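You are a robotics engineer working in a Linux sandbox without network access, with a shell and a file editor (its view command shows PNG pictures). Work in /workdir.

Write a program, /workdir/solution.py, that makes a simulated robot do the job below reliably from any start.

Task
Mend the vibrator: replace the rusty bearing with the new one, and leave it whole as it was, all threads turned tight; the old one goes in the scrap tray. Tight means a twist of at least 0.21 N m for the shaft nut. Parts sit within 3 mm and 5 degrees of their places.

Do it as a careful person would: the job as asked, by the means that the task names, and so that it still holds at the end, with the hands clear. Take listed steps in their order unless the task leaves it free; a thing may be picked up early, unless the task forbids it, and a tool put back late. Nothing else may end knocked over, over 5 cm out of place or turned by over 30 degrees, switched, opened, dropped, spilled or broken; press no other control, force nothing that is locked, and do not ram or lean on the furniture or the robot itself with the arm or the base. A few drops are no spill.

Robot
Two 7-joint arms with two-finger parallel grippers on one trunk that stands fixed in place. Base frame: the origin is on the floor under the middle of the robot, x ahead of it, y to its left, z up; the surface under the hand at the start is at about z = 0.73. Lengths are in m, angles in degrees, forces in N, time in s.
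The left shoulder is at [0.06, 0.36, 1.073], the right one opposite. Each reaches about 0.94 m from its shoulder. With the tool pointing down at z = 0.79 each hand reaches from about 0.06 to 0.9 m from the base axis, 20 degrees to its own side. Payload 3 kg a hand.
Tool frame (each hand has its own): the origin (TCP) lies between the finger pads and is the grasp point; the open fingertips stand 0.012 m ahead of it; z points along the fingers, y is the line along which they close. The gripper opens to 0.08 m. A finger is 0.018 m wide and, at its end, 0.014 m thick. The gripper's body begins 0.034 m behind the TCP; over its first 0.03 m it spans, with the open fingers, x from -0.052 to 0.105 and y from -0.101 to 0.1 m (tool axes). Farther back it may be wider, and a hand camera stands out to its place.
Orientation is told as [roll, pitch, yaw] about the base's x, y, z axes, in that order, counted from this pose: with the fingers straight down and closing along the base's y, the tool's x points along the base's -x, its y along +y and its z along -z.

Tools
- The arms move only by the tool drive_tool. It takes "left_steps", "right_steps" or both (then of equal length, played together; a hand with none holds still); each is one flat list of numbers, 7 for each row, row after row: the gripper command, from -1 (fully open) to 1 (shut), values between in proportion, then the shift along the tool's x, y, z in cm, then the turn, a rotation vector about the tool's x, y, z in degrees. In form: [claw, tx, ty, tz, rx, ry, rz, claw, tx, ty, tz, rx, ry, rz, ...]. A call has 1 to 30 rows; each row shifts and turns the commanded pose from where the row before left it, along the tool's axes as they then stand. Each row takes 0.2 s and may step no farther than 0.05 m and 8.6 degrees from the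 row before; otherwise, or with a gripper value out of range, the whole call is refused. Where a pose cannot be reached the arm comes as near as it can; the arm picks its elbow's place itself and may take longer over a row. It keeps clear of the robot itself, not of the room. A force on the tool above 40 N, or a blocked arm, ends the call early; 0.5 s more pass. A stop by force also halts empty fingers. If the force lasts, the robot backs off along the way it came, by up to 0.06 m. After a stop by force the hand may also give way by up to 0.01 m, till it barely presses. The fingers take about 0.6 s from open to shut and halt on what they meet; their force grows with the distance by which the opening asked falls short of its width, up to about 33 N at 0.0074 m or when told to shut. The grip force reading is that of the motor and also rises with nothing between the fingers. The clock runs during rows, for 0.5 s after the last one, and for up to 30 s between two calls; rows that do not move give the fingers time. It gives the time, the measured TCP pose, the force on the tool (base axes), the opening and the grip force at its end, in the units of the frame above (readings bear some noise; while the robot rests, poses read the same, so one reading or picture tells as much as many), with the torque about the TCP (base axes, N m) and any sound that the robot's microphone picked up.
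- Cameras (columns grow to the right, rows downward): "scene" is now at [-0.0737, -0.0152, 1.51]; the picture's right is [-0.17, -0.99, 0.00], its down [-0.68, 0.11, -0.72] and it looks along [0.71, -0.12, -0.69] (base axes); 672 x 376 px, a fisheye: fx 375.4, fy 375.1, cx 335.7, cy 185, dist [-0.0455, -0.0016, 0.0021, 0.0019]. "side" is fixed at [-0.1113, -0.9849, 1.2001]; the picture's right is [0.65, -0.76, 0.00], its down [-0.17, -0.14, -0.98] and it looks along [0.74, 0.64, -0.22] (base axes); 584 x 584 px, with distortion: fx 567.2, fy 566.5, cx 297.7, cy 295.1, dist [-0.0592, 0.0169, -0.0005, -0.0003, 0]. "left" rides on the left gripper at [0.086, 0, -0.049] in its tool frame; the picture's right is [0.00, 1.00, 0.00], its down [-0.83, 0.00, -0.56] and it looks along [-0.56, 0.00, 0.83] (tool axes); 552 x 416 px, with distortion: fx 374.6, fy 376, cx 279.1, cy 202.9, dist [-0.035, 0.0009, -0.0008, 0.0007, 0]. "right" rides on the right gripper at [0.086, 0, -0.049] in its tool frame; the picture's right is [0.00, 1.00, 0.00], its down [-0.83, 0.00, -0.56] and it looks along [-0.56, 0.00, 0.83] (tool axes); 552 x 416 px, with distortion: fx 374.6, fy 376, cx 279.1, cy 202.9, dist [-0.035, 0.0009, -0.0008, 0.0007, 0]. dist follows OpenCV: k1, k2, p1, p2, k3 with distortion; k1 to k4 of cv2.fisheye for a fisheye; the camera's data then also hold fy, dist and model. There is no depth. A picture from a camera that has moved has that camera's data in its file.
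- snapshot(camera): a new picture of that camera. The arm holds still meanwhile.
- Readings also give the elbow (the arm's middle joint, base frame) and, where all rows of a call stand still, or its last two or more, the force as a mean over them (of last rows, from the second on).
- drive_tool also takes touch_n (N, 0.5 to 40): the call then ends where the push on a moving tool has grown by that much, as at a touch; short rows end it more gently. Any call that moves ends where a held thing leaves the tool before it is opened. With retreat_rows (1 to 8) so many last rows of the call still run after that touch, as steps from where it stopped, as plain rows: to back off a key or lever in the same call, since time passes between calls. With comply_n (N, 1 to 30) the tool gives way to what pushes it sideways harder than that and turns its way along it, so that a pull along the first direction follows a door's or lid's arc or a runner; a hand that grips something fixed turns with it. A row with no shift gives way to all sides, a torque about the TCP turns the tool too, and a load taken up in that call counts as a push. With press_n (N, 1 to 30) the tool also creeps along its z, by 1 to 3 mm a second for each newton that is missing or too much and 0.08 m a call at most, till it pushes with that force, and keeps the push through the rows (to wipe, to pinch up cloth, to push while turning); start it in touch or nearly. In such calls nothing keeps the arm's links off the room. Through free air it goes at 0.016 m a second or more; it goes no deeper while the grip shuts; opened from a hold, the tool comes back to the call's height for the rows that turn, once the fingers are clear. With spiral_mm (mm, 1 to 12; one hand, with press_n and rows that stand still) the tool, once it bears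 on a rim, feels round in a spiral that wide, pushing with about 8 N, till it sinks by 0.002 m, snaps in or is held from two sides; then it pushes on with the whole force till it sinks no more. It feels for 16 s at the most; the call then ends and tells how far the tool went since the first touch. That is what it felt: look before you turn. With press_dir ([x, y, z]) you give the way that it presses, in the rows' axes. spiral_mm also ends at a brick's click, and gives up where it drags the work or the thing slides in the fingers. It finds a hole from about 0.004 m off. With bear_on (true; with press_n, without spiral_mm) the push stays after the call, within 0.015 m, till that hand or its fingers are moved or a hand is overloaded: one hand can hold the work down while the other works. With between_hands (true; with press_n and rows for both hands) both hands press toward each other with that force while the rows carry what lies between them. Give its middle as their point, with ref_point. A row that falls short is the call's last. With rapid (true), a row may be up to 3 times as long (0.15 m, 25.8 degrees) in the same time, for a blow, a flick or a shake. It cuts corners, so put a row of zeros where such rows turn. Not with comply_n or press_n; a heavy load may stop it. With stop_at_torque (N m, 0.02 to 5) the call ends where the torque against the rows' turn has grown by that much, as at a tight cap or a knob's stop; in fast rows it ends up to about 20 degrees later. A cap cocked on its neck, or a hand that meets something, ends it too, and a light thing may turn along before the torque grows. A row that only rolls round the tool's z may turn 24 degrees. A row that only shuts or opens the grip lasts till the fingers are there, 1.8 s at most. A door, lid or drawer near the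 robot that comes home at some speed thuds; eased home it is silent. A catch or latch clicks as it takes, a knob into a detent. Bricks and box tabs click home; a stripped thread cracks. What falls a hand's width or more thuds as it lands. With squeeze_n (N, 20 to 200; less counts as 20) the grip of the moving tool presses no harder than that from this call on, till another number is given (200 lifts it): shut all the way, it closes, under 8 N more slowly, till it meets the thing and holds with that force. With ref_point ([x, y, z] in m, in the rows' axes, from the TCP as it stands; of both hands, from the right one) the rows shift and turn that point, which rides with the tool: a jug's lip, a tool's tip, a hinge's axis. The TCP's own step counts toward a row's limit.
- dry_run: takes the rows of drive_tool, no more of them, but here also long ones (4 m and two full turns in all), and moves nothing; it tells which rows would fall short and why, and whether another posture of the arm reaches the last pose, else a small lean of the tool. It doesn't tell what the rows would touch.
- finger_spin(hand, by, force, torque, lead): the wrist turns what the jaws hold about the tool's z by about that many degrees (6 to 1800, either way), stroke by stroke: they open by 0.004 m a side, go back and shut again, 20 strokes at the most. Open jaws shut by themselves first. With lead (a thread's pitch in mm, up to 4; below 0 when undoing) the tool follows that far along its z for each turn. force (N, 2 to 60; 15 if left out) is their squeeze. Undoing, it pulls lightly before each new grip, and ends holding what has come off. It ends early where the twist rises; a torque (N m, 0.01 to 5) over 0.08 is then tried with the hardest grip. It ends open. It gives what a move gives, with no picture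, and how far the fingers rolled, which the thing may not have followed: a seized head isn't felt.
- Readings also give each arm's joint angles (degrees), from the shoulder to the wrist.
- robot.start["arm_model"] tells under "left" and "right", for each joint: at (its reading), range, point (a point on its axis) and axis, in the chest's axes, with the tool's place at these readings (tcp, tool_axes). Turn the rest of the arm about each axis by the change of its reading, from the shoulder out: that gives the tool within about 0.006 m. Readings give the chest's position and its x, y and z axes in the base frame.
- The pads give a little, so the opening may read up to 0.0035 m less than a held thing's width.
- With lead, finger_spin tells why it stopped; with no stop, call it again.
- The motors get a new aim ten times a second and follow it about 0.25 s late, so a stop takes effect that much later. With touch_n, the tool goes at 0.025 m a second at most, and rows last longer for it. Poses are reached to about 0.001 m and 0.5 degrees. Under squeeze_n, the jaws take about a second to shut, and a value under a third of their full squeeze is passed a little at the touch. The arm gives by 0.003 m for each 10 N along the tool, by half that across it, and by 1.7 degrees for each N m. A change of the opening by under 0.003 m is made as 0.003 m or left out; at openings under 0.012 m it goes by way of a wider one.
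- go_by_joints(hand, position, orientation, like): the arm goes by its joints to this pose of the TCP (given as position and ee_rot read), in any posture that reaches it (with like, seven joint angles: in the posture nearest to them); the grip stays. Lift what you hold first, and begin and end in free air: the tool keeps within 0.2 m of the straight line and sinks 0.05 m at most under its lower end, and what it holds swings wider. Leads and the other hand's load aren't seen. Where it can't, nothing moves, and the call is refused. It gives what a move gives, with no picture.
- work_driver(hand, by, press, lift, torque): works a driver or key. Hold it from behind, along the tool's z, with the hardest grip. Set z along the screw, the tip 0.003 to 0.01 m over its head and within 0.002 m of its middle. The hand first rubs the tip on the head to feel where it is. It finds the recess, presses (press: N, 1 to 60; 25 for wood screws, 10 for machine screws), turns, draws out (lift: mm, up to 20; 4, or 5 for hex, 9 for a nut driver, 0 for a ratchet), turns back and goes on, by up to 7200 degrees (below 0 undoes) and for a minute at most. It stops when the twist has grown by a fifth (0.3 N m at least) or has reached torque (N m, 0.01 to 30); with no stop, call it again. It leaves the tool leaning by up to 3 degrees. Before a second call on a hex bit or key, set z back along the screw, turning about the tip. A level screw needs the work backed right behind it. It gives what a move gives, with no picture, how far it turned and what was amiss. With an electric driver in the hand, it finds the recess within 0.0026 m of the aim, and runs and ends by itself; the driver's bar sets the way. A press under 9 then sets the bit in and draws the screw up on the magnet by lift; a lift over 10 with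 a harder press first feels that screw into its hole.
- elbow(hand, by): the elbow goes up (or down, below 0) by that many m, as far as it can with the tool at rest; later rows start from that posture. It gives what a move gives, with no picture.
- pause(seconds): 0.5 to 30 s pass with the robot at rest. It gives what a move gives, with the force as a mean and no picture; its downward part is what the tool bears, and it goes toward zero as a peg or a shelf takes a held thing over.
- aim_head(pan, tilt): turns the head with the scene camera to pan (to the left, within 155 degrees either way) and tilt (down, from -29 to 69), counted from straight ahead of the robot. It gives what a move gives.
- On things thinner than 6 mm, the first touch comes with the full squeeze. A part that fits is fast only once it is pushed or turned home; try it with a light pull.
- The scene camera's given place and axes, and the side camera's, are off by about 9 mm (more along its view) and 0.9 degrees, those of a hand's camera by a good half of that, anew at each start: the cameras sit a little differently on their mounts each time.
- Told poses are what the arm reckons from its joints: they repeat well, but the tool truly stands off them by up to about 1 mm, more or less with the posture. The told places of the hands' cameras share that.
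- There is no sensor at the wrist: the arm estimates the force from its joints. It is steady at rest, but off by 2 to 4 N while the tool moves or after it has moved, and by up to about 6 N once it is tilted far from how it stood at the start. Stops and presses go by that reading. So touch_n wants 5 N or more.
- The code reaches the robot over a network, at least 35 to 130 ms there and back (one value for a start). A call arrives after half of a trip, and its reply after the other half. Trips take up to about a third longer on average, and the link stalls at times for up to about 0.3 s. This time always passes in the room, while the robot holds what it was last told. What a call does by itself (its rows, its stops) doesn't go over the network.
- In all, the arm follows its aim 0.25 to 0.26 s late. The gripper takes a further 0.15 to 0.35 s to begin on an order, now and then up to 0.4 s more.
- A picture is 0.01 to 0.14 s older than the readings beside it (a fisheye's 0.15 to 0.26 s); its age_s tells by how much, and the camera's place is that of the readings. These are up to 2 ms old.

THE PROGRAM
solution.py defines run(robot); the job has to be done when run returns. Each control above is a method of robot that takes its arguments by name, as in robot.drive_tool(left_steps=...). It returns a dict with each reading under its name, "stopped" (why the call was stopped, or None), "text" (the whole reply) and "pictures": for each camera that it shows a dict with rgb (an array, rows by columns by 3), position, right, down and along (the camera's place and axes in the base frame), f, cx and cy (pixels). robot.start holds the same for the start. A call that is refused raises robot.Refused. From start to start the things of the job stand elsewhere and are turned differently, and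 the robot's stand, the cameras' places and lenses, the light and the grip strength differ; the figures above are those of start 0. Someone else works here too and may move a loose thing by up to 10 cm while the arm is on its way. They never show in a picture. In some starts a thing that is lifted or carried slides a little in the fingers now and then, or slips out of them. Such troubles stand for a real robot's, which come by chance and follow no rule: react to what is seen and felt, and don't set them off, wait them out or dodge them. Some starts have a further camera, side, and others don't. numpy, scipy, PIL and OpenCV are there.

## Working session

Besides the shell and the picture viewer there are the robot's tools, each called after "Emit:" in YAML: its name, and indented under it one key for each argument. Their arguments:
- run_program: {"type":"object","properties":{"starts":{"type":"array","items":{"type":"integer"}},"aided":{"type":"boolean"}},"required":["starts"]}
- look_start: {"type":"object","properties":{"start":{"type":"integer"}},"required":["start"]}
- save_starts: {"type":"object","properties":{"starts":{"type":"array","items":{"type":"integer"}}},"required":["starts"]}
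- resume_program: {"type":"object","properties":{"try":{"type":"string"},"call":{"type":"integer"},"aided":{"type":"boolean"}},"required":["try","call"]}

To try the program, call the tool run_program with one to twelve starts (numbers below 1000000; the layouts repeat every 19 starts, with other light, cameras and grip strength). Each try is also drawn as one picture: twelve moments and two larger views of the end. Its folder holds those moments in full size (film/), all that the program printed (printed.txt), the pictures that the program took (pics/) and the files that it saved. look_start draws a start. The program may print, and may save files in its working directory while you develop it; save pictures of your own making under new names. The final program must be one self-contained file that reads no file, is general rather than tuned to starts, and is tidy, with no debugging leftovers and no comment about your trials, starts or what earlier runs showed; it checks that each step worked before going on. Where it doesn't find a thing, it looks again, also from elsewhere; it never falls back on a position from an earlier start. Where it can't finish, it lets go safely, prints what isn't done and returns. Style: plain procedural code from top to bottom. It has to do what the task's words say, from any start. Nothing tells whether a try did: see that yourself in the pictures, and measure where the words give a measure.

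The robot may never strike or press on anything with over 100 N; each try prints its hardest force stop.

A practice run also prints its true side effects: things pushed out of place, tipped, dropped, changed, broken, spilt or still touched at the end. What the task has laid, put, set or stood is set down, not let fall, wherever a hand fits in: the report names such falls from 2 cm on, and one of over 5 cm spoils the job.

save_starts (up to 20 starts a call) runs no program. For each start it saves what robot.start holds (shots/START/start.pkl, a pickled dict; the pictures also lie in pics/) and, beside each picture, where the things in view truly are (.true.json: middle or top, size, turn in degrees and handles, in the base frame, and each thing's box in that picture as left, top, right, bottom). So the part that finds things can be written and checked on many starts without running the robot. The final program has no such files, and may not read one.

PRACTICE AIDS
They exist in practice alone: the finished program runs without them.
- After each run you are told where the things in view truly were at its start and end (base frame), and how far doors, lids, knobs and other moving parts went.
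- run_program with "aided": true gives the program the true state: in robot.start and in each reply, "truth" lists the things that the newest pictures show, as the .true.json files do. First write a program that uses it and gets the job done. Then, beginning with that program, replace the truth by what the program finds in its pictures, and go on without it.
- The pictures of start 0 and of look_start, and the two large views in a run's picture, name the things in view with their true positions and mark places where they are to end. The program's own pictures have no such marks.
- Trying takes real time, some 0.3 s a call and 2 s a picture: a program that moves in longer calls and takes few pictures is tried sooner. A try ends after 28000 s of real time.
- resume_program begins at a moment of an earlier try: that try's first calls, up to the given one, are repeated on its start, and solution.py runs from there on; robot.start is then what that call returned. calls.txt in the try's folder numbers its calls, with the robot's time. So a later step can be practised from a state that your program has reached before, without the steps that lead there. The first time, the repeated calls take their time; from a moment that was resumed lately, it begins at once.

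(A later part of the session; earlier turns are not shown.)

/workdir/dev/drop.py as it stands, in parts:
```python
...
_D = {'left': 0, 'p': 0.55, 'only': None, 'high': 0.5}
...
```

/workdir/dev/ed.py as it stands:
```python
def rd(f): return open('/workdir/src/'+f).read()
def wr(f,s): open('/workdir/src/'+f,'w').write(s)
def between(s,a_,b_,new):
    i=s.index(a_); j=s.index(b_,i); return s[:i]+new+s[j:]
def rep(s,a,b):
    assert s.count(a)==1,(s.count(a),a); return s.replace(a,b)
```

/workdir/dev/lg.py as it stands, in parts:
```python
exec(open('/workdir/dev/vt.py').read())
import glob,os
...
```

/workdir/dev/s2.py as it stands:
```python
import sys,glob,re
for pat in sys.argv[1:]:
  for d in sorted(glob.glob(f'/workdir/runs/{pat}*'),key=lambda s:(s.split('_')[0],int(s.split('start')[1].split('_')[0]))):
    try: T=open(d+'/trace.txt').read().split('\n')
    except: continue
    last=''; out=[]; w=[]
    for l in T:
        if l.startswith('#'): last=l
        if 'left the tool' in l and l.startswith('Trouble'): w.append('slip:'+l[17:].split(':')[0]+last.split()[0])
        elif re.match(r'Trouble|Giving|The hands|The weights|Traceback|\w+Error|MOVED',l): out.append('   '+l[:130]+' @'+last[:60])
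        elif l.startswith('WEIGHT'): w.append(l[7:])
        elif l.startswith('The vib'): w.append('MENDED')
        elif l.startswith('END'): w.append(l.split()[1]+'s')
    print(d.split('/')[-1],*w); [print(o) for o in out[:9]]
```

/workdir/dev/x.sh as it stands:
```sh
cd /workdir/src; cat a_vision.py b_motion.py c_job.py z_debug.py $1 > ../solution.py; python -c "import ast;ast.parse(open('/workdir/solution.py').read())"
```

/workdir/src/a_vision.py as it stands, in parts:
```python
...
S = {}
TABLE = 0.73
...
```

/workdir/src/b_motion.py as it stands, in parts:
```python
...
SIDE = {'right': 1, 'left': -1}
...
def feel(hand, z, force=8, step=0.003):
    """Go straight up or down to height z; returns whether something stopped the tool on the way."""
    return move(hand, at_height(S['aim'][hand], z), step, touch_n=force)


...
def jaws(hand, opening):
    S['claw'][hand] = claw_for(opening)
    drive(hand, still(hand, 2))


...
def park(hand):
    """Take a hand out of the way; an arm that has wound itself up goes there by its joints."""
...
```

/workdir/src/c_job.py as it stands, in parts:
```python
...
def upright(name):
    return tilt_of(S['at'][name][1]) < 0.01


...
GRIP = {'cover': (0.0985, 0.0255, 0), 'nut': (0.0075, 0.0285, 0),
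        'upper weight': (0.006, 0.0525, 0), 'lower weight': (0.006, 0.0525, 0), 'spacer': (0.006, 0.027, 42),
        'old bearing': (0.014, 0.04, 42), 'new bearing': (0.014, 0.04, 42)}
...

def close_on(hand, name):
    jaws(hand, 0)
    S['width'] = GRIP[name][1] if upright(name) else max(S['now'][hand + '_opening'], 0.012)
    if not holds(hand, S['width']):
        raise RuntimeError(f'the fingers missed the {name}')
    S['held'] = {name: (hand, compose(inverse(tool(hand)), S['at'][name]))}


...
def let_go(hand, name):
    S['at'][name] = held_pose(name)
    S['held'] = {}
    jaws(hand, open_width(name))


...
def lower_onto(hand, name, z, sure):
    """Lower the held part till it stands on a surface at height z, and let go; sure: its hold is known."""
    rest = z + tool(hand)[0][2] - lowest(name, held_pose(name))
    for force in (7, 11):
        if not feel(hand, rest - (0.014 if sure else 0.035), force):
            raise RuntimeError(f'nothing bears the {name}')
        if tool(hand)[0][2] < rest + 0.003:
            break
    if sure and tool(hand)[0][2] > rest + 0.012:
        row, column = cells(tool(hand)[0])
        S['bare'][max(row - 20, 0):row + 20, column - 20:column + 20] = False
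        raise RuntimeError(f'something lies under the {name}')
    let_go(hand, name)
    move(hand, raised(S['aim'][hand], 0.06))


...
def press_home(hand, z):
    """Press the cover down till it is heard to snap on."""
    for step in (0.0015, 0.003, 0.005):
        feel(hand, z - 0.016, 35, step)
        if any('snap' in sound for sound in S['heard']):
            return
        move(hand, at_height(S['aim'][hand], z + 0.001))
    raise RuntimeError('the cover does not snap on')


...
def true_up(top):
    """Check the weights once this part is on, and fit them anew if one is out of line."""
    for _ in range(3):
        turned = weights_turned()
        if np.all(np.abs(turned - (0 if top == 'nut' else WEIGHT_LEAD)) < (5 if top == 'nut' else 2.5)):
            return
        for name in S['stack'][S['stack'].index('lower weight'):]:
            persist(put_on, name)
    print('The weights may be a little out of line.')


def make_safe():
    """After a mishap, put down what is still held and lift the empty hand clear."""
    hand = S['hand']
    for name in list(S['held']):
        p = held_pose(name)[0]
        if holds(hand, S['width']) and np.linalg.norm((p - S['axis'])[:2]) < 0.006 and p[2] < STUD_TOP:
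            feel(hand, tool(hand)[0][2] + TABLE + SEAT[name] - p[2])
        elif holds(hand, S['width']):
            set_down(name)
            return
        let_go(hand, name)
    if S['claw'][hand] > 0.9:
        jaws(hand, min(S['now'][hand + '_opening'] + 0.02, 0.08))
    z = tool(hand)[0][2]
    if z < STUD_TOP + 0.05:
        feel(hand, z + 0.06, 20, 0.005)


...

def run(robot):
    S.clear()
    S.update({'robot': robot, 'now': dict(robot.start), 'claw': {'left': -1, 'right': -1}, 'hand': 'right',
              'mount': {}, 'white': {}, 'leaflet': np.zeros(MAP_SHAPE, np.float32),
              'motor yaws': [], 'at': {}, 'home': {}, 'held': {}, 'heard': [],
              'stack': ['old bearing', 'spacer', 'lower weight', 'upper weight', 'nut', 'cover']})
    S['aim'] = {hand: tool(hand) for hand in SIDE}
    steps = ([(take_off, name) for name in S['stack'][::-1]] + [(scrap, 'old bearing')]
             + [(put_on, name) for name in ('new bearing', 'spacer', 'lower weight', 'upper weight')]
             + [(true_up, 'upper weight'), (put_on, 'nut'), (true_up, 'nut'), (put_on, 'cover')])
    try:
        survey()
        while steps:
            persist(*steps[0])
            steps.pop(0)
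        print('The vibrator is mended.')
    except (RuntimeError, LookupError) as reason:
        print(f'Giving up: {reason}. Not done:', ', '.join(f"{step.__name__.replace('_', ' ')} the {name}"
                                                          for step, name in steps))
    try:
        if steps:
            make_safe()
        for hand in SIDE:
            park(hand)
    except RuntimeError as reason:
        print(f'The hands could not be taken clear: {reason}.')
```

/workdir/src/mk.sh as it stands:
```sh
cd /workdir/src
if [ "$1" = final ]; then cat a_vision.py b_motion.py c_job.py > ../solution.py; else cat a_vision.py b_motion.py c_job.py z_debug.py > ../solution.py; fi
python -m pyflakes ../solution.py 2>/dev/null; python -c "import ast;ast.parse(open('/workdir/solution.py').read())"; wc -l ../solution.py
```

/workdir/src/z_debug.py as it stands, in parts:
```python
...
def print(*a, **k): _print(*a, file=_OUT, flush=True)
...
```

```bash
cd /workdir && cat > /tmp/e.py <<'EOF'
import sys; sys.path.insert(0,'/workdir/dev')
from ed import *
c=rd('c_job.py')
c=rep(c,'''def close_on(hand, name):
    jaws(hand, 0)
''','''def close_on(hand, name):
    """Grip hard. A weight is held off its bore, so the fingers must stop short of the shaft if it slips out."""
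    jaws(hand, GRIP[name][1] - 0.016 if 'weight' in name and upright(name) else 0)
''')
c=rep(c,"feel(hand, rest - (0.014 if sure else 0.035), force):","feel(hand, rest - (0.014 if sure else 0.035), force, 0.002):")
c=rep(c,'''    for step in (0.0015, 0.003, 0.005):
        feel(hand, z - 0.016, 35, step)
''','''    for depth in (0.017, 0.022, 0.028):
        feel(hand, z - depth, 35, 0.0015)
''')
c=rep(c,"< (5 if top == 'nut' else 2.5))","< (4.6 if top == 'nut' else 2.5))")
c=rep(c,"    if S['claw'][hand] > 0.9:\n","    if S['now'][hand + '_gripper_force'] > 5:\n")
c=rep(c,'''def run(robot):
''','''def stand_back():
    """Take the hands clear. A part that finds no free place is lowered where the hand is."""
    for attempt in range(3):
        try:
            if attempt and S['held']:
                feel(S['hand'], TABLE)
                let_go(S['hand'], *S['held'])
            make_safe()
            for hand in SIDE:
                park(hand)
            return
        except (RuntimeError, LookupError) as mishap:
            print(f'Trouble in taking the hands clear: {mishap}.')


def run(robot):
''')
c=c[:c.index("    except (RuntimeError, LookupError) as reason:\n        print(f'Giving up")]+'''    except (RuntimeError, LookupError, ValueError) as reason:
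        undone = ', '.join(f"{step.__name__.replace('_', ' ')} ({name})" for step, name in steps)
        print(f'Giving up: {reason}. Not done: {undone}.')
    stand_back()
'''
wr('c_job.py',c)
EOF
python /tmp/e.py && sh src/mk.sh && tail -50 src/c_job.py
cat > dev/redo.py <<'EOF'

_wt = weights_turned
_CNT = [0]
def weights_turned():
    out = _wt(); _CNT[0] += 1
    if _CNT[0] in (1, 3): print('FORCED REDO'); return out + 9
    return out
EOF
cat dev/drop.py > dev/drop2.py; cat >> dev/drop2.py <<'EOF'
_D['only'] = ['cover', 'old bearing', 'new bearing']
EOF
sh dev/x.sh /workdir/dev/redo.py
```

```text
1627 ../solution.py
    while len(mishaps) < 8:
        try:
            if mishaps:
                make_safe()
                locate(name)
                if mishaps[-2:-1] == mishaps[-1:] and 'fingers m' in mishaps[-1] and name not in S['stack']:
                    drag_clear(name)
            glance()
            return step(name)
        except RuntimeError as mishap:
            print(f'Trouble with the {name}: {mishap}.')
            mishaps.append(str(mishap))
    raise LookupError(f'the {name} gives too much trouble')


def stand_back():
    """Take the hands clear. A part that finds no free place is lowered where the hand is."""
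    for attempt in range(3):
        try:
            if attempt and S['held']:
                feel(S['hand'], TABLE)
                let_go(S['hand'], *S['held'])
            make_safe()
            for hand in SIDE:
                park(hand)
            return
        except (RuntimeError, LookupError) as mishap:
            print(f'Trouble in taking the hands clear: {mishap}.')


def run(robot):
    S.clear()
    S.update({'robot': robot, 'now': dict(robot.start), 'claw': {'left': -1, 'right': -1}, 'hand': 'right',
              'mount': {}, 'white': {}, 'leaflet': np.zeros(MAP_SHAPE, np.float32),
              'motor yaws': [], 'at': {}, 'home': {}, 'held': {}, 'heard': [],
              'stack': ['old bearing', 'spacer', 'lower weight', 'upper weight', 'nut', 'cover']})
    S['aim'] = {hand: tool(hand) for hand in SIDE}
    steps = ([(take_off, name) for name in S['stack'][::-1]] + [(scrap, 'old bearing')]
             + [(put_on, name) for name in ('new bearing', 'spacer', 'lower weight', 'upper weight')]
             + [(true_up, 'upper weight'), (put_on, 'nut'), (true_up, 'nut'), (put_on, 'cover')])
    try:
        survey()
        while steps:
            persist(*steps[0])
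            steps.pop(0)
        print('The vibrator is mended.')
    except (RuntimeError, LookupError, ValueError) as reason:
        undone = ', '.join(f"{step.__name__.replace('_', ' ')} ({name})" for step, name in steps)
        print(f'Giving up: {reason}. Not done: {undone}.')
    stand_back()
```

Emit:
run_program:
  starts: [160,161,169]
  aided: true

```text
start 160: the program ran to its end; ended at 1162 s after 639 calls; force stops 0; side effects: none; picture: runs/030_start160/film.png
truly, at the start (base frame, m): new bearing middle [0.528, 0.04, 0.74], turned 17.0 degrees; weight cover middle [0.68, -0.1, 0.867], turned -90.0 degrees; scrap tray top [0.842, 0.034, 0.734], turned -70.0 degrees; leaflet middle [0.911, -0.333, 0.863], turned -95.0 degrees
truly, at the end (base frame, m): new bearing middle [0.68, -0.099, 0.827], turned 90.0 degrees; weight cover middle [0.68, -0.1, 0.867], turned -89.0 degrees; rusty bearing middle [0.825, 0.034, 0.744], turned -84.0 degrees; scrap tray top [0.842, 0.034, 0.734], turned -70.0 degrees

start 161: the program ran to its end; ended at 1241 s after 661 calls; force stops 0; side effects: none; picture: runs/030_start161/film.png
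truly, at the start (base frame, m): new bearing middle [0.472, 0.049, 0.74], turned 107.0 degrees; weight cover middle [0.68, -0.05, 0.867], turned -90.0 degrees; scrap tray top [0.75, 0.217, 0.734], turned -65.0 degrees
truly, at the end (base frame, m): new bearing middle [0.68, -0.049, 0.827], turned 89.0 degrees; weight cover middle [0.68, -0.05, 0.867], turned -89.0 degrees; rusty bearing middle [0.747, 0.211, 0.744], turned -42.0 degrees; scrap tray top [0.75, 0.217, 0.734], turned -65.0 degrees

start 169: the program ran to its end; ended at 955 s after 550 calls; force stops 0; side effects: none; picture: runs/030_start169/film.png
truly, at the start (base frame, m): new bearing middle [0.549, 0.228, 0.74], turned 84.0 degrees; weight cover middle [0.68, 0.1, 0.867], turned -90.0 degrees; scrap tray top [0.941, 0.226, 0.734], turned -87.0 degrees
truly, at the end (base frame, m): new bearing middle [0.68, 0.1, 0.827], turned 90.0 degrees; weight cover middle [0.68, 0.1, 0.867], turned -90.0 degrees; rusty bearing middle [0.915, 0.229, 0.744], turned -76.0 degrees; scrap tray top [0.941, 0.226, 0.734], turned -87.0 degrees
```

```bash
cd /workdir && python dev/s2.py 030; grep -h "close_on" runs/030_start160/trace.txt | cut -c1-200 | head -30; grep -h "press_home" runs/030_*/trace.txt | cut -c1-220; grep -h "lower_onto r\|lower_onto l" runs/030_start160/trace.txt | cut -c1-200
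```

```text
030_start160 [3.  3.3] [-87.0, -87.0] [3.5 3.6] [-86.0, -86.0] [-2.8 -2.6] [-93.0, -93.0] [-2.1 -2. ] [-92.0, -92.0] MENDED 1162.4s
030_start161 [3.4 3.3] [-87.0, -87.0] slip:upper weight#316 [3.6 3.3] [-87.0, -86.0] [-2.9 -3.1] [-94.0, -93.0] [-2.7 -0.6] [-91.0, -93.0] MENDED 1240.6s
030_start169 [4.9 4.5] [-85.0, -85.0] [4.3 4.1] [-86.0, -86.0] [-5.3 -5.3] [-95.0, -95.0] MENDED 955.1s
   Trouble with the new bearing: the fingers missed the new bearing. @#176 [340] jaws<close_on<pick_up<restage l n=2  p [0.5497, 0
#27 [42] jaws<close_on<lift_off<take_off r n=2  p [0.6794, -0.1001, 0.9169] e [0.1, 0.1, 0.3] F [-1.7, -2.7, -0.2] Mz 0.16 o 0.025 g 40.4 
#78 [150] jaws<close_on<unscrew<lift_off r n=2  p [0.6794, -0.0998, 0.8975] e [0.1, 0.0, -149.4] F [0.6, -2.1, 3.7] Mz 0.04 o 0.0271 g 40.0 
#97 [179] jaws<close_on<lift_off<take_off r n=2  p [0.668, -0.0995, 0.8748] e [-0.1, 0.2, 90.4] F [-1.3, -1.7, -1.0] Mz -0.01 o 0.0524 g 40.2 
#109 [199] jaws<close_on<lift_off<take_off r n=2  p [0.6679, -0.0997, 0.8634] e [0.0, 0.0, 90.0] F [-2.3, -1.4, 1.8] Mz 0.03 o 0.0524 g 40.8 
#123 [225] jaws<close_on<lift_off<take_off r n=2  p [0.68, -0.0994, 0.8549] e [0.0, 42.0, 124.5] F [-0.5, -1.1, 0.1] Mz 0.11 o 0.0262 g 39.8 
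#138 [250] jaws<close_on<lift_off<take_off r n=2  p [0.68, -0.0998, 0.8418] e [0.0, 42.0, 125.3] F [-0.6, -0.8, -0.9] Mz 0.03 o 0.0394 g 40.2 
#167 [309] jaws<close_on<pick_up<scrap l n=2  p [0.3601, 0.0005, 0.7538] e [0.1, 20.3, 174.9] F [0.7, -0.6, 0.2] Mz 0.15 o 0.0394 g 39.6 
#184 [349] jaws<close_on<pick_up<restage r n=2  p [0.528, 0.0402, 0.7522] e [-0.1, 0.2, 82.4] F [-2.2, -2.6, 2.6] Mz 0.12 o 0.0394 g 39.7 
#195 [367] jaws<close_on<pick_up<put_on r n=2  p [0.4407, 0.0596, 0.7559] e [-0.4, 42.3, 125.7] F [0.4, -2.3, -0.8] Mz 0.07 o 0.0393 g 40.3 
#211 [393] jaws<close_on<pick_up<put_on r n=2  p [0.4608, -0.0604, 0.7475] e [-0.3, 42.3, 125.6] F [-0.5, -1.5, -0.1] Mz 0.08 o 0.0264 g 40.0 
#228 [420] jaws<close_on<pick_up<put_on r n=2  p [0.3476, -0.1206, 0.7438] e [-0.4, 0.6, 90.0] F [-0.7, -2.0, -0.2] Mz 0.0 o 0.0525 g 40.0 
#246 [448] jaws<close_on<pick_up<put_on r n=2  p [0.5287, -0.2598, 0.7437] e [-0.2, 0.0, 89.4] F [-2.0, -2.4, 0.8] Mz 0.01 o 0.0525 g 40.1 
#267 [474] jaws<close_on<lift_off<take_off r n=2  p [0.6682, -0.1002, 0.8756] e [-0.2, -0.1, 93.7] F [-0.2, -2.9, 0.7] Mz -0.04 o 0.0524 g 40.0 
#284 [500] jaws<close_on<lift_off<take_off r n=2  p [0.6685, -0.1003, 0.8627] e [0.0, 0.0, 93.8] F [-1.7, -1.2, 0.7] Mz -0.01 o 0.0525 g 40.3 
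#298 [523] jaws<close_on<pick_up<put_on r n=2  p [0.3495, -0.1229, 0.7438] e [0.1, 0.0, 90.2] F [-3.1, -1.1, 1.3] Mz -0.08 o 0.0525 g 40.2 
#313 [548] jaws<close_on<pick_up<put_on r n=2  p [0.5304, -0.2617, 0.7438] e [0.3, 0.0, 90.4] F [-2.6, -1.9, 0.6] Mz -0.03 o 0.0525 g 39.8 
#333 [577] jaws<close_on<pick_up<put_on r n=2  p [0.4206, -0.2204, 0.7457] e [0.2, 0.5, 8.4] F [-1.1, -2.1, 1.6] Mz 0.04 o 0.0293 g 40.0 
#456 [828] jaws<close_on<unscrew<lift_off r n=2  p [0.6802, -0.1, 0.8961] e [0.1, 0.2, -154.9] F [3.7, -1.9, 1.9] Mz 0.11 o 0.0273 g 40.7 
#464 [841] jaws<close_on<unscrew<lift_off r n=2  p [0.6802, -0.0996, 0.8975] e [0.2, 0.3, -154.7] F [2.8, -3.3, -0.1] Mz -0.07 o 0.0271 g 39.7 
#484 [880] jaws<close_on<lift_off<take_off r n=2  p [0.6681, -0.0995, 0.875] e [-0.1, -0.2, 88.1] F [-0.1, -2.2, 0.9] Mz 0.0 o 0.0524 g 40.7 
#496 [900] jaws<close_on<lift_off<take_off r n=2  p [0.6684, -0.0988, 0.8632] e [-0.1, -0.1, 87.5] F [-0.5, -1.1, 1.1] Mz 0.05 o 0.0524 g 40.3 
#508 [922] jaws<close_on<pick_up<put_on r n=2  p [0.4092, -0.1399, 0.7432] e [0.0, 0.0, 89.3] F [-2.0, -2.6, 2.2] Mz 0.07 o 0.0525 g 40.0 
#526 [949] jaws<close_on<pick_up<put_on r n=2  p [0.5283, -0.2605, 0.7436] e [-0.3, 0.2, 89.7] F [-1.8, -0.5, -0.9] Mz 0.11 o 0.0525 g 40.2 
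#544 [975] jaws<close_on<pick_up<put_on r n=2  p [0.4201, -0.2602, 0.7456] e [0.1, 0.0, -12.1] F [-1.5, -1.7, 0.3] Mz 0.08 o 0.0283 g 39.4 
#628 [1135] jaws<close_on<pick_up<put_on r n=2  p [0.5005, -0.4597, 0.837] e [0.0, 0.0, 0.5] F [-1.5, -2.1, 2.9] Mz 0.1 o 0.025 g 40.0 
#635 [1154] follow<move<feel<press_home r n=14 {'touch_n': 35} p [0.6802, -0.1001, 0.9167] e [0.0, -0.5, 1.4] F [-8.0, -7.3, 28.5] Mz 0.02 o 0.025 g 40.1  heard: snap
#657 [1232] follow<move<feel<press_home r n=14 {'touch_n': 35} p [0.681, -0.0491, 0.9158] e [0.2, -0.5, 3.4] F [-5.6, -6.2, 25.0] Mz 0.06 o 0.0251 g 44.8  heard: snap
#546 [947] follow<move<feel<press_home l n=14 {'touch_n': 35} p [0.6808, 0.0994, 0.9143] e [0.1, -0.5, -1.6] F [-8.8, 2.2, 27.6] Mz -0.08 o 0.0254 g 40.6  heard: snap
#32 [58] follow<move<feel<lower_onto r n=17 {'touch_n': 7} p [0.5001, -0.4595, 0.837] e [0.1, 0.0, 0.3] F [-2.1, -1.3, -2.1] Mz 0.16 o 0.025 g 39.7 TOUCH row 11
#83 [161] follow<move<feel<lower_onto r n=18 {'touch_n': 7} p [0.42, -0.2206, 0.7472] e [0.1, 0.0, -149.6] F [-2.2, -2.7, 2.2] Mz 0.06 o 0.0271 g 39.5 TOUCH row 12
#101 [188] follow<move<feel<lower_onto r n=17 {'touch_n': 7} p [0.5281, -0.2602, 0.7443] e [0.0, 0.0, 90.0] F [-1.3, -1.8, -2.9] Mz 0.01 o 0.0524 g 39.6 TOUCH row 11
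#113 [210] follow<move<feel<lower_onto r n=17 {'touch_n': 7} p [0.3484, -0.1198, 0.7446] e [0.2, -0.1, 89.6] F [-1.1, -3.3, -2.0] Mz 0.02 o 0.0524 g 39.9 TOUCH row 11
#127 [235] follow<move<feel<lower_onto r n=17 {'touch_n': 7} p [0.4609, -0.0597, 0.7479] e [0.0, 42.0, 124.5] F [-0.1, -2.0, 0.2] Mz 0.09 o 0.0262 g 40.0 TOUCH row 11
#142 [264] follow<move<feel<lower_onto r n=28 {'touch_n': 7} p [0.3597, 0.0003, 0.755] e [0.0, 42.0, 125.3] F [0.2, -3.5, -2.5] Mz 0.1 o 0.0394 g 39.4 TOUCH row 21
#170 [322] follow<move<feel<lower_onto l n=26 {'touch_n': 7} p [0.8251, 0.034, 0.7577] e [0.0, 20.5, -179.6] F [2.3, 0.1, -2.5] Mz 0.09 o 0.0394 g 39.7 TOUCH row 23
#187 [356] follow<move<feel<lower_onto r n=18 {'touch_n': 7} p [0.4403, 0.0595, 0.752] e [-0.1, 0.2, 155.7] F [-2.1, -1.9, -0.6] Mz 0.09 o 0.0394 g 40.3 TOUCH row 13
#271 [483] follow<move<feel<lower_onto r n=17 {'touch_n': 7} p [0.5296, -0.2607, 0.7449] e [0.0, 0.0, 90.8] F [-2.1, -2.0, -2.9] Mz 0.08 o 0.0524 g 40.5 TOUCH row 11
#288 [511] follow<move<feel<lower_onto r n=17 {'touch_n': 7} p [0.3496, -0.1227, 0.7441] e [0.0, 0.0, 90.6] F [0.0, -0.5, -1.6] Mz 0.13 o 0.0525 g 39.8 TOUCH row 11
#469 [853] follow<move<feel<lower_onto r n=18 {'touch_n': 7} p [0.421, -0.2598, 0.7474] e [-0.1, 0.1, -155.1] F [-1.5, -1.8, -1.0] Mz 0.14 o 0.0271 g 39.7 TOUCH row 12
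#488 [889] follow<move<feel<lower_onto r n=17 {'touch_n': 7} p [0.5283, -0.2602, 0.7443] e [0.1, -0.2, 90.2] F [-0.1, -1.7, -1.3] Mz -0.07 o 0.0524 g 40.2 TOUCH row 11
#500 [912] follow<move<feel<lower_onto r n=18 {'touch_n': 7} p [0.409, -0.14, 0.7446] e [0.1, -0.3, 89.3] F [-0.7, -2.2, -2.8] Mz 0.0 o 0.0524 g 40.1 TOUCH row 12
```

```bash
cd /workdir && sh dev/x.sh /workdir/dev/drop2.py
```

```text
(no output)
```

Emit:
run_program:
  starts: [171,173,175,176,181,188]
  aided: true

```text
start 171: the program ran to its end; ended at 497 s after 237 calls; force stops 1, the hardest at 40 N; side effects: none; picture: runs/031_start171/film.png
truly, at the start (base frame, m): new bearing middle [0.436, -0.072, 0.74], turned -19.0 degrees; weight cover middle [0.73, -0.15, 0.867], turned -90.0 degrees; scrap tray top [0.778, 0.143, 0.734], turned -102.0 degrees
truly, at the end (base frame, m): new bearing middle [0.436, -0.072, 0.74], turned -19.0 degrees; half-moon weight middle [0.492, -0.397, 0.736], turned -127.0 degrees; half-moon weight middle [0.528, -0.3, 0.736], turned -97.0 degrees; shaft nut middle [0.46, -0.219, 0.738], turned -83.0 degrees; weight cover middle [0.56, -0.499, 0.786], turned -86.0 degrees; rusty bearing middle [0.73, -0.15, 0.827], turned -90.0 degrees; scrap tray top [0.778, 0.143, 0.734], turned -102.0 degrees

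start 173: the program ran to its end; ended at 368 s after 158 calls; force stops 0; side effects: none; picture: runs/031_start173/film.png
truly, at the start (base frame, m): new bearing middle [0.627, 0.071, 0.74], turned 32.0 degrees; weight cover middle [0.78, -0.1, 0.867], turned -90.0 degrees; scrap tray top [0.827, 0.173, 0.734], turned -60.0 degrees; scrap tray middle [0.827, 0.173, 0.745], turned -60.0 degrees
truly, at the end (base frame, m): new bearing middle [0.627, 0.071, 0.74], turned 32.0 degrees; half-moon weight middle [0.768, -0.1, 0.855], turned -90.0 degrees; half-moon weight middle [0.768, -0.1, 0.867], turned -90.0 degrees; shaft nut middle [0.78, -0.1, 0.881], turned -90.0 degrees; weight cover middle [0.787, -0.418, 0.784], turned 143.0 degrees; rusty bearing middle [0.78, -0.1, 0.827], turned -90.0 degrees; scrap tray top [0.827, 0.173, 0.734], turned -60.0 degrees

start 175: the program ran to its end; ended at 1022 s after 473 calls; force stops 0; side effects: none; picture: runs/031_start175/film.png
truly, at the start (base frame, m): new bearing middle [0.586, 0.316, 0.74], turned 173.0 degrees; weight cover middle [0.68, 0.0, 0.867], turned -90.0 degrees; scrap tray top [0.922, 0.176, 0.734], turned -68.0 degrees
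truly, at the end (base frame, m): new bearing middle [0.474, 0.124, 0.74], turned 149.0 degrees; spacer collar middle [0.461, -0.002, 0.736], turned -75.0 degrees; half-moon weight middle [0.348, -0.062, 0.736], turned -92.0 degrees; half-moon weight middle [0.529, -0.16, 0.736], turned -90.0 degrees; shaft nut middle [0.42, -0.159, 0.738], turned -171.0 degrees; weight cover middle [0.5, -0.36, 0.786], turned -90.0 degrees; rusty bearing middle [0.905, 0.175, 0.744], turned -109.0 degrees; scrap tray top [0.922, 0.176, 0.734], turned -68.0 degrees

start 176: the program ran to its end; ended at 845 s after 453 calls; force stops 0; side effects: none; picture: runs/031_start176/film.png
truly, at the start (base frame, m): new bearing middle [0.58, -0.027, 0.74], turned 153.0 degrees; weight cover middle [0.68, -0.2, 0.867], turned -90.0 degrees; scrap tray top [0.765, 0.1, 0.734], turned -102.0 degrees
truly, at the end (base frame, m): new bearing middle [0.68, -0.2, 0.827], turned 90.0 degrees; weight cover middle [0.68, -0.2, 0.867], turned 169.0 degrees; rusty bearing middle [0.756, 0.085, 0.744], turned -65.0 degrees; scrap tray top [0.765, 0.1, 0.734], turned -102.0 degrees

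start 181: the program ran to its end; ended at 550 s after 215 calls; force stops 0; side effects: none; picture: runs/031_start181/film.png
truly, at the start (base frame, m): new bearing middle [0.689, 0.102, 0.74], turned 103.0 degrees; weight cover middle [0.68, -0.05, 0.867], turned -90.0 degrees; scrap tray top [0.835, 0.18, 0.734], turned -73.0 degrees
truly, at the end (base frame, m): new bearing middle [0.689, 0.102, 0.74], turned 103.0 degrees; half-moon weight middle [0.668, -0.05, 0.855], turned -90.0 degrees; half-moon weight middle [0.668, -0.05, 0.867], turned -90.0 degrees; shaft nut middle [0.68, -0.05, 0.881], turned -90.0 degrees; weight cover middle [0.493, -0.368, 0.784], turned 85.0 degrees; rusty bearing middle [0.68, -0.05, 0.827], turned -90.0 degrees; scrap tray top [0.835, 0.18, 0.734], turned -73.0 degrees

start 188: the program ran to its end; ended at 966 s after 455 calls; force stops 2, the hardest at 40 N; side effects: none; picture: runs/031_start188/film.png
truly, at the start (base frame, m): new bearing middle [0.549, 0.228, 0.74], turned 84.0 degrees; weight cover middle [0.68, 0.1, 0.867], turned -90.0 degrees; scrap tray top [0.941, 0.226, 0.734], turned -87.0 degrees
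truly, at the end (base frame, m): new bearing middle [0.68, 0.1, 0.827], turned -91.0 degrees; spacer collar middle [0.606, 0.06, 0.751], turned 8.0 degrees; half-moon weight middle [0.65, 0.322, 0.736], turned -90.0 degrees; half-moon weight middle [0.449, 0.081, 0.736], turned -90.0 degrees; shaft nut middle [0.4, 0.181, 0.738], turned -178.0 degrees; weight cover middle [0.5, 0.46, 0.786], turned -90.0 degrees; rusty bearing middle [0.917, 0.23, 0.744], turned -80.0 degrees; scrap tray top [0.941, 0.226, 0.734], turned -87.0 degrees
```

```bash
cd /workdir && python dev/s2.py 031
```

```text
031_start171 497.5s
   Trouble with the lower weight: the lower weight is not to be seen on the motor. @#127 [239] look<lift_off<take_off<persist PIC right
   Trouble with the lower weight: stopped in row 2 (right hand): the force on the tool passed its limit at 40 N (the readings are fro @#203 [413] follow<follow<move<drag_clear r n=16 {'touch_n': 
   Giving up: 'lower weight'. Not done: take off (lower weight), take off (spacer), take off (old bearing), scrap (old bearing), put  @#233 [486] jaws<close_on<pick_up<restage r n=2  p [0.4885, -
   Trouble in taking the hands clear: 'lower weight'. @#233 [486] jaws<close_on<pick_up<restage r n=2  p [0.4885, -
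031_start173 368.3s
   Trouble with the cover: induced. @#30 [53] jaws<follow<travel<set_down r n=2  p [0.7335, -0.24
   Giving up: the cover cannot be set upright. Not done: take off (cover), take off (nut), take off (upper weight), take off (lower w @#155 [353] look<search<<genexpr><locate PIC right
031_start175 1021.8s
   Trouble with the cover: induced. @#32 [55] jaws<follow<travel<set_down r n=2  p [0.6136, -0.20
   Trouble with the cover: induced. @#50 [90] jaws<follow<travel<set_down r n=2  p [0.5194, -0.32
   Trouble with the new bearing: induced. @#233 [433] jaws<follow<travel<set_down l n=2  p [0.4955, 0.1
   Trouble with the new bearing: induced. @#265 [498] jaws<follow<travel<thread_on r n=2  p [0.6819, 0.
   Giving up: the new bearing cannot be set upright. Not done: put on (new bearing), put on (spacer), put on (lower weight), put on ( @#472 [1009] look<search<<genexpr><locate PIC left
031_start176 [3.2 3.7] [-86.0, -86.0] [-3.1 -2.9] [-93.0, -93.0] MENDED 844.5s
   Trouble with the cover: induced. @#376 [692] jaws<follow<travel<thread_on r n=2  p [0.6731, -0
   Trouble with the cover: the fingers missed the cover. @#409 [747] jaws<close_on<pick_up<restage r n=2  p [0.42, -0.
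   Trouble with the cover: induced. @#426 [787] jaws<follow<travel<set_down r n=2  p [0.4978, -0.
031_start181 550.4s
   Trouble with the cover: induced. @#33 [57] jaws<follow<travel<set_down r n=2  p [0.6007, -0.15
   Giving up: the cover cannot be set upright. Not done: take off (cover), take off (nut), take off (upper weight), take off (lower w @#211 [531] look<search<<genexpr><locate PIC left
031_start188 slip:spacer#327 966.4s
   Trouble with the nut: stopped in row 11 (left hand): the force on the tool passed its limit at 40 N (the readings are from after t @#83 [172] follow<follow<move<feel l n=17 {'touch_n': 7} p [0
   Trouble with the nut: stopped in row 11 (left hand): the force on the tool passed its limit at 40 N (the readings are from after t @#86 [177] follow<follow<move<feel l n=17 {'touch_n': 7} p [0
   Trouble with the new bearing: induced. @#233 [453] jaws<follow<travel<thread_on l n=2  p [0.6803, 0.
   Trouble with the spacer: the spacer is no longer where it was. @#339 [671] look<pick_up<restage<put_on PIC left
   Trouble with the spacer: the fingers missed the spacer. @#357 [712] jaws<close_on<lift_off<take_off l n=2  p [0.6812,
   Trouble with the spacer: the spacer is not to be seen on the motor. @#372 [750] look<lift_off<take_off<persist PIC left
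   Trouble with the spacer: the fingers missed the spacer. @#389 [791] jaws<close_on<lift_off<take_off l n=2  p [0.6826,
   Trouble with the spacer: the spacer is not to be seen on the motor. @#401 [826] look<lift_off<take_off<persist PIC left
   Trouble with the spacer: the spacer is no longer where it was. @#412 [856] look<pick_up<restage<take_off PIC left
```

```bash
cd /workdir && for s in 171 173 175 181 188; do echo == $s; grep -n "DROP\|Giving\|DONE" runs/031_start$s/trace.txt | cut -c1-200; done
```

```text
== 171
51:DONE take_off cover
138:DONE take_off nut
161:DONE take_off upper weight
345:Giving up: 'lower weight'. Not done: take off (lower weight), take off (spacer), take off (old bearing), scrap (old bearing), put on (new bearing), put on (spacer), put on (lower weight), put on (
== 173
40:DROP cover r=0.114 h=0.114 [ 0.745 -0.208  0.844]
225:Giving up: the cover cannot be set upright. Not done: take off (cover), take off (nut), take off (upper weight), take off (lower weight), take off (spacer), take off (old bearing), scrap (old bear
== 175
42:DROP cover r=0.174 h=0.018 [ 0.626 -0.165  0.748]
76:DROP cover r=0.328 h=0.018 [ 0.539 -0.296  0.748]
112:DONE take_off cover
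180:DONE take_off nut
205:DONE take_off upper weight
230:DONE take_off lower weight
261:DONE take_off spacer
281:DONE take_off old bearing
325:DONE scrap old bearing
340:DROP new bearing r=0.277 h=0.018 [0.519 0.225 0.748]
391:DROP new bearing r=0.019 h=0.171 [0.662 0.005 0.901]
732:Giving up: the new bearing cannot be set upright. Not done: put on (new bearing), put on (spacer), put on (lower weight), put on (upper weight), true up (upper weight), put on (nut), true up (nut)
== 181
43:DROP cover r=0.095 h=0.153 [ 0.625 -0.127  0.883]
283:Giving up: the cover cannot be set upright. Not done: take off (cover), take off (nut), take off (upper weight), take off (lower weight), take off (spacer), take off (old bearing), scrap (old bear
== 188
47:DONE take_off cover
179:DONE take_off nut
203:DONE take_off upper weight
228:DONE take_off lower weight
256:DONE take_off spacer
277:DONE take_off old bearing
307:DONE scrap old bearing
342:DROP new bearing r=0.019 h=0.171 [0.664 0.089 0.901]
468:DONE put_on new bearing
704:Giving up: no hand can get at the spacer. Not done: put on (spacer), put on (lower weight), put on (upper weight), true up (upper weight), put on (nut), true up (nut), put on (cover).
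```

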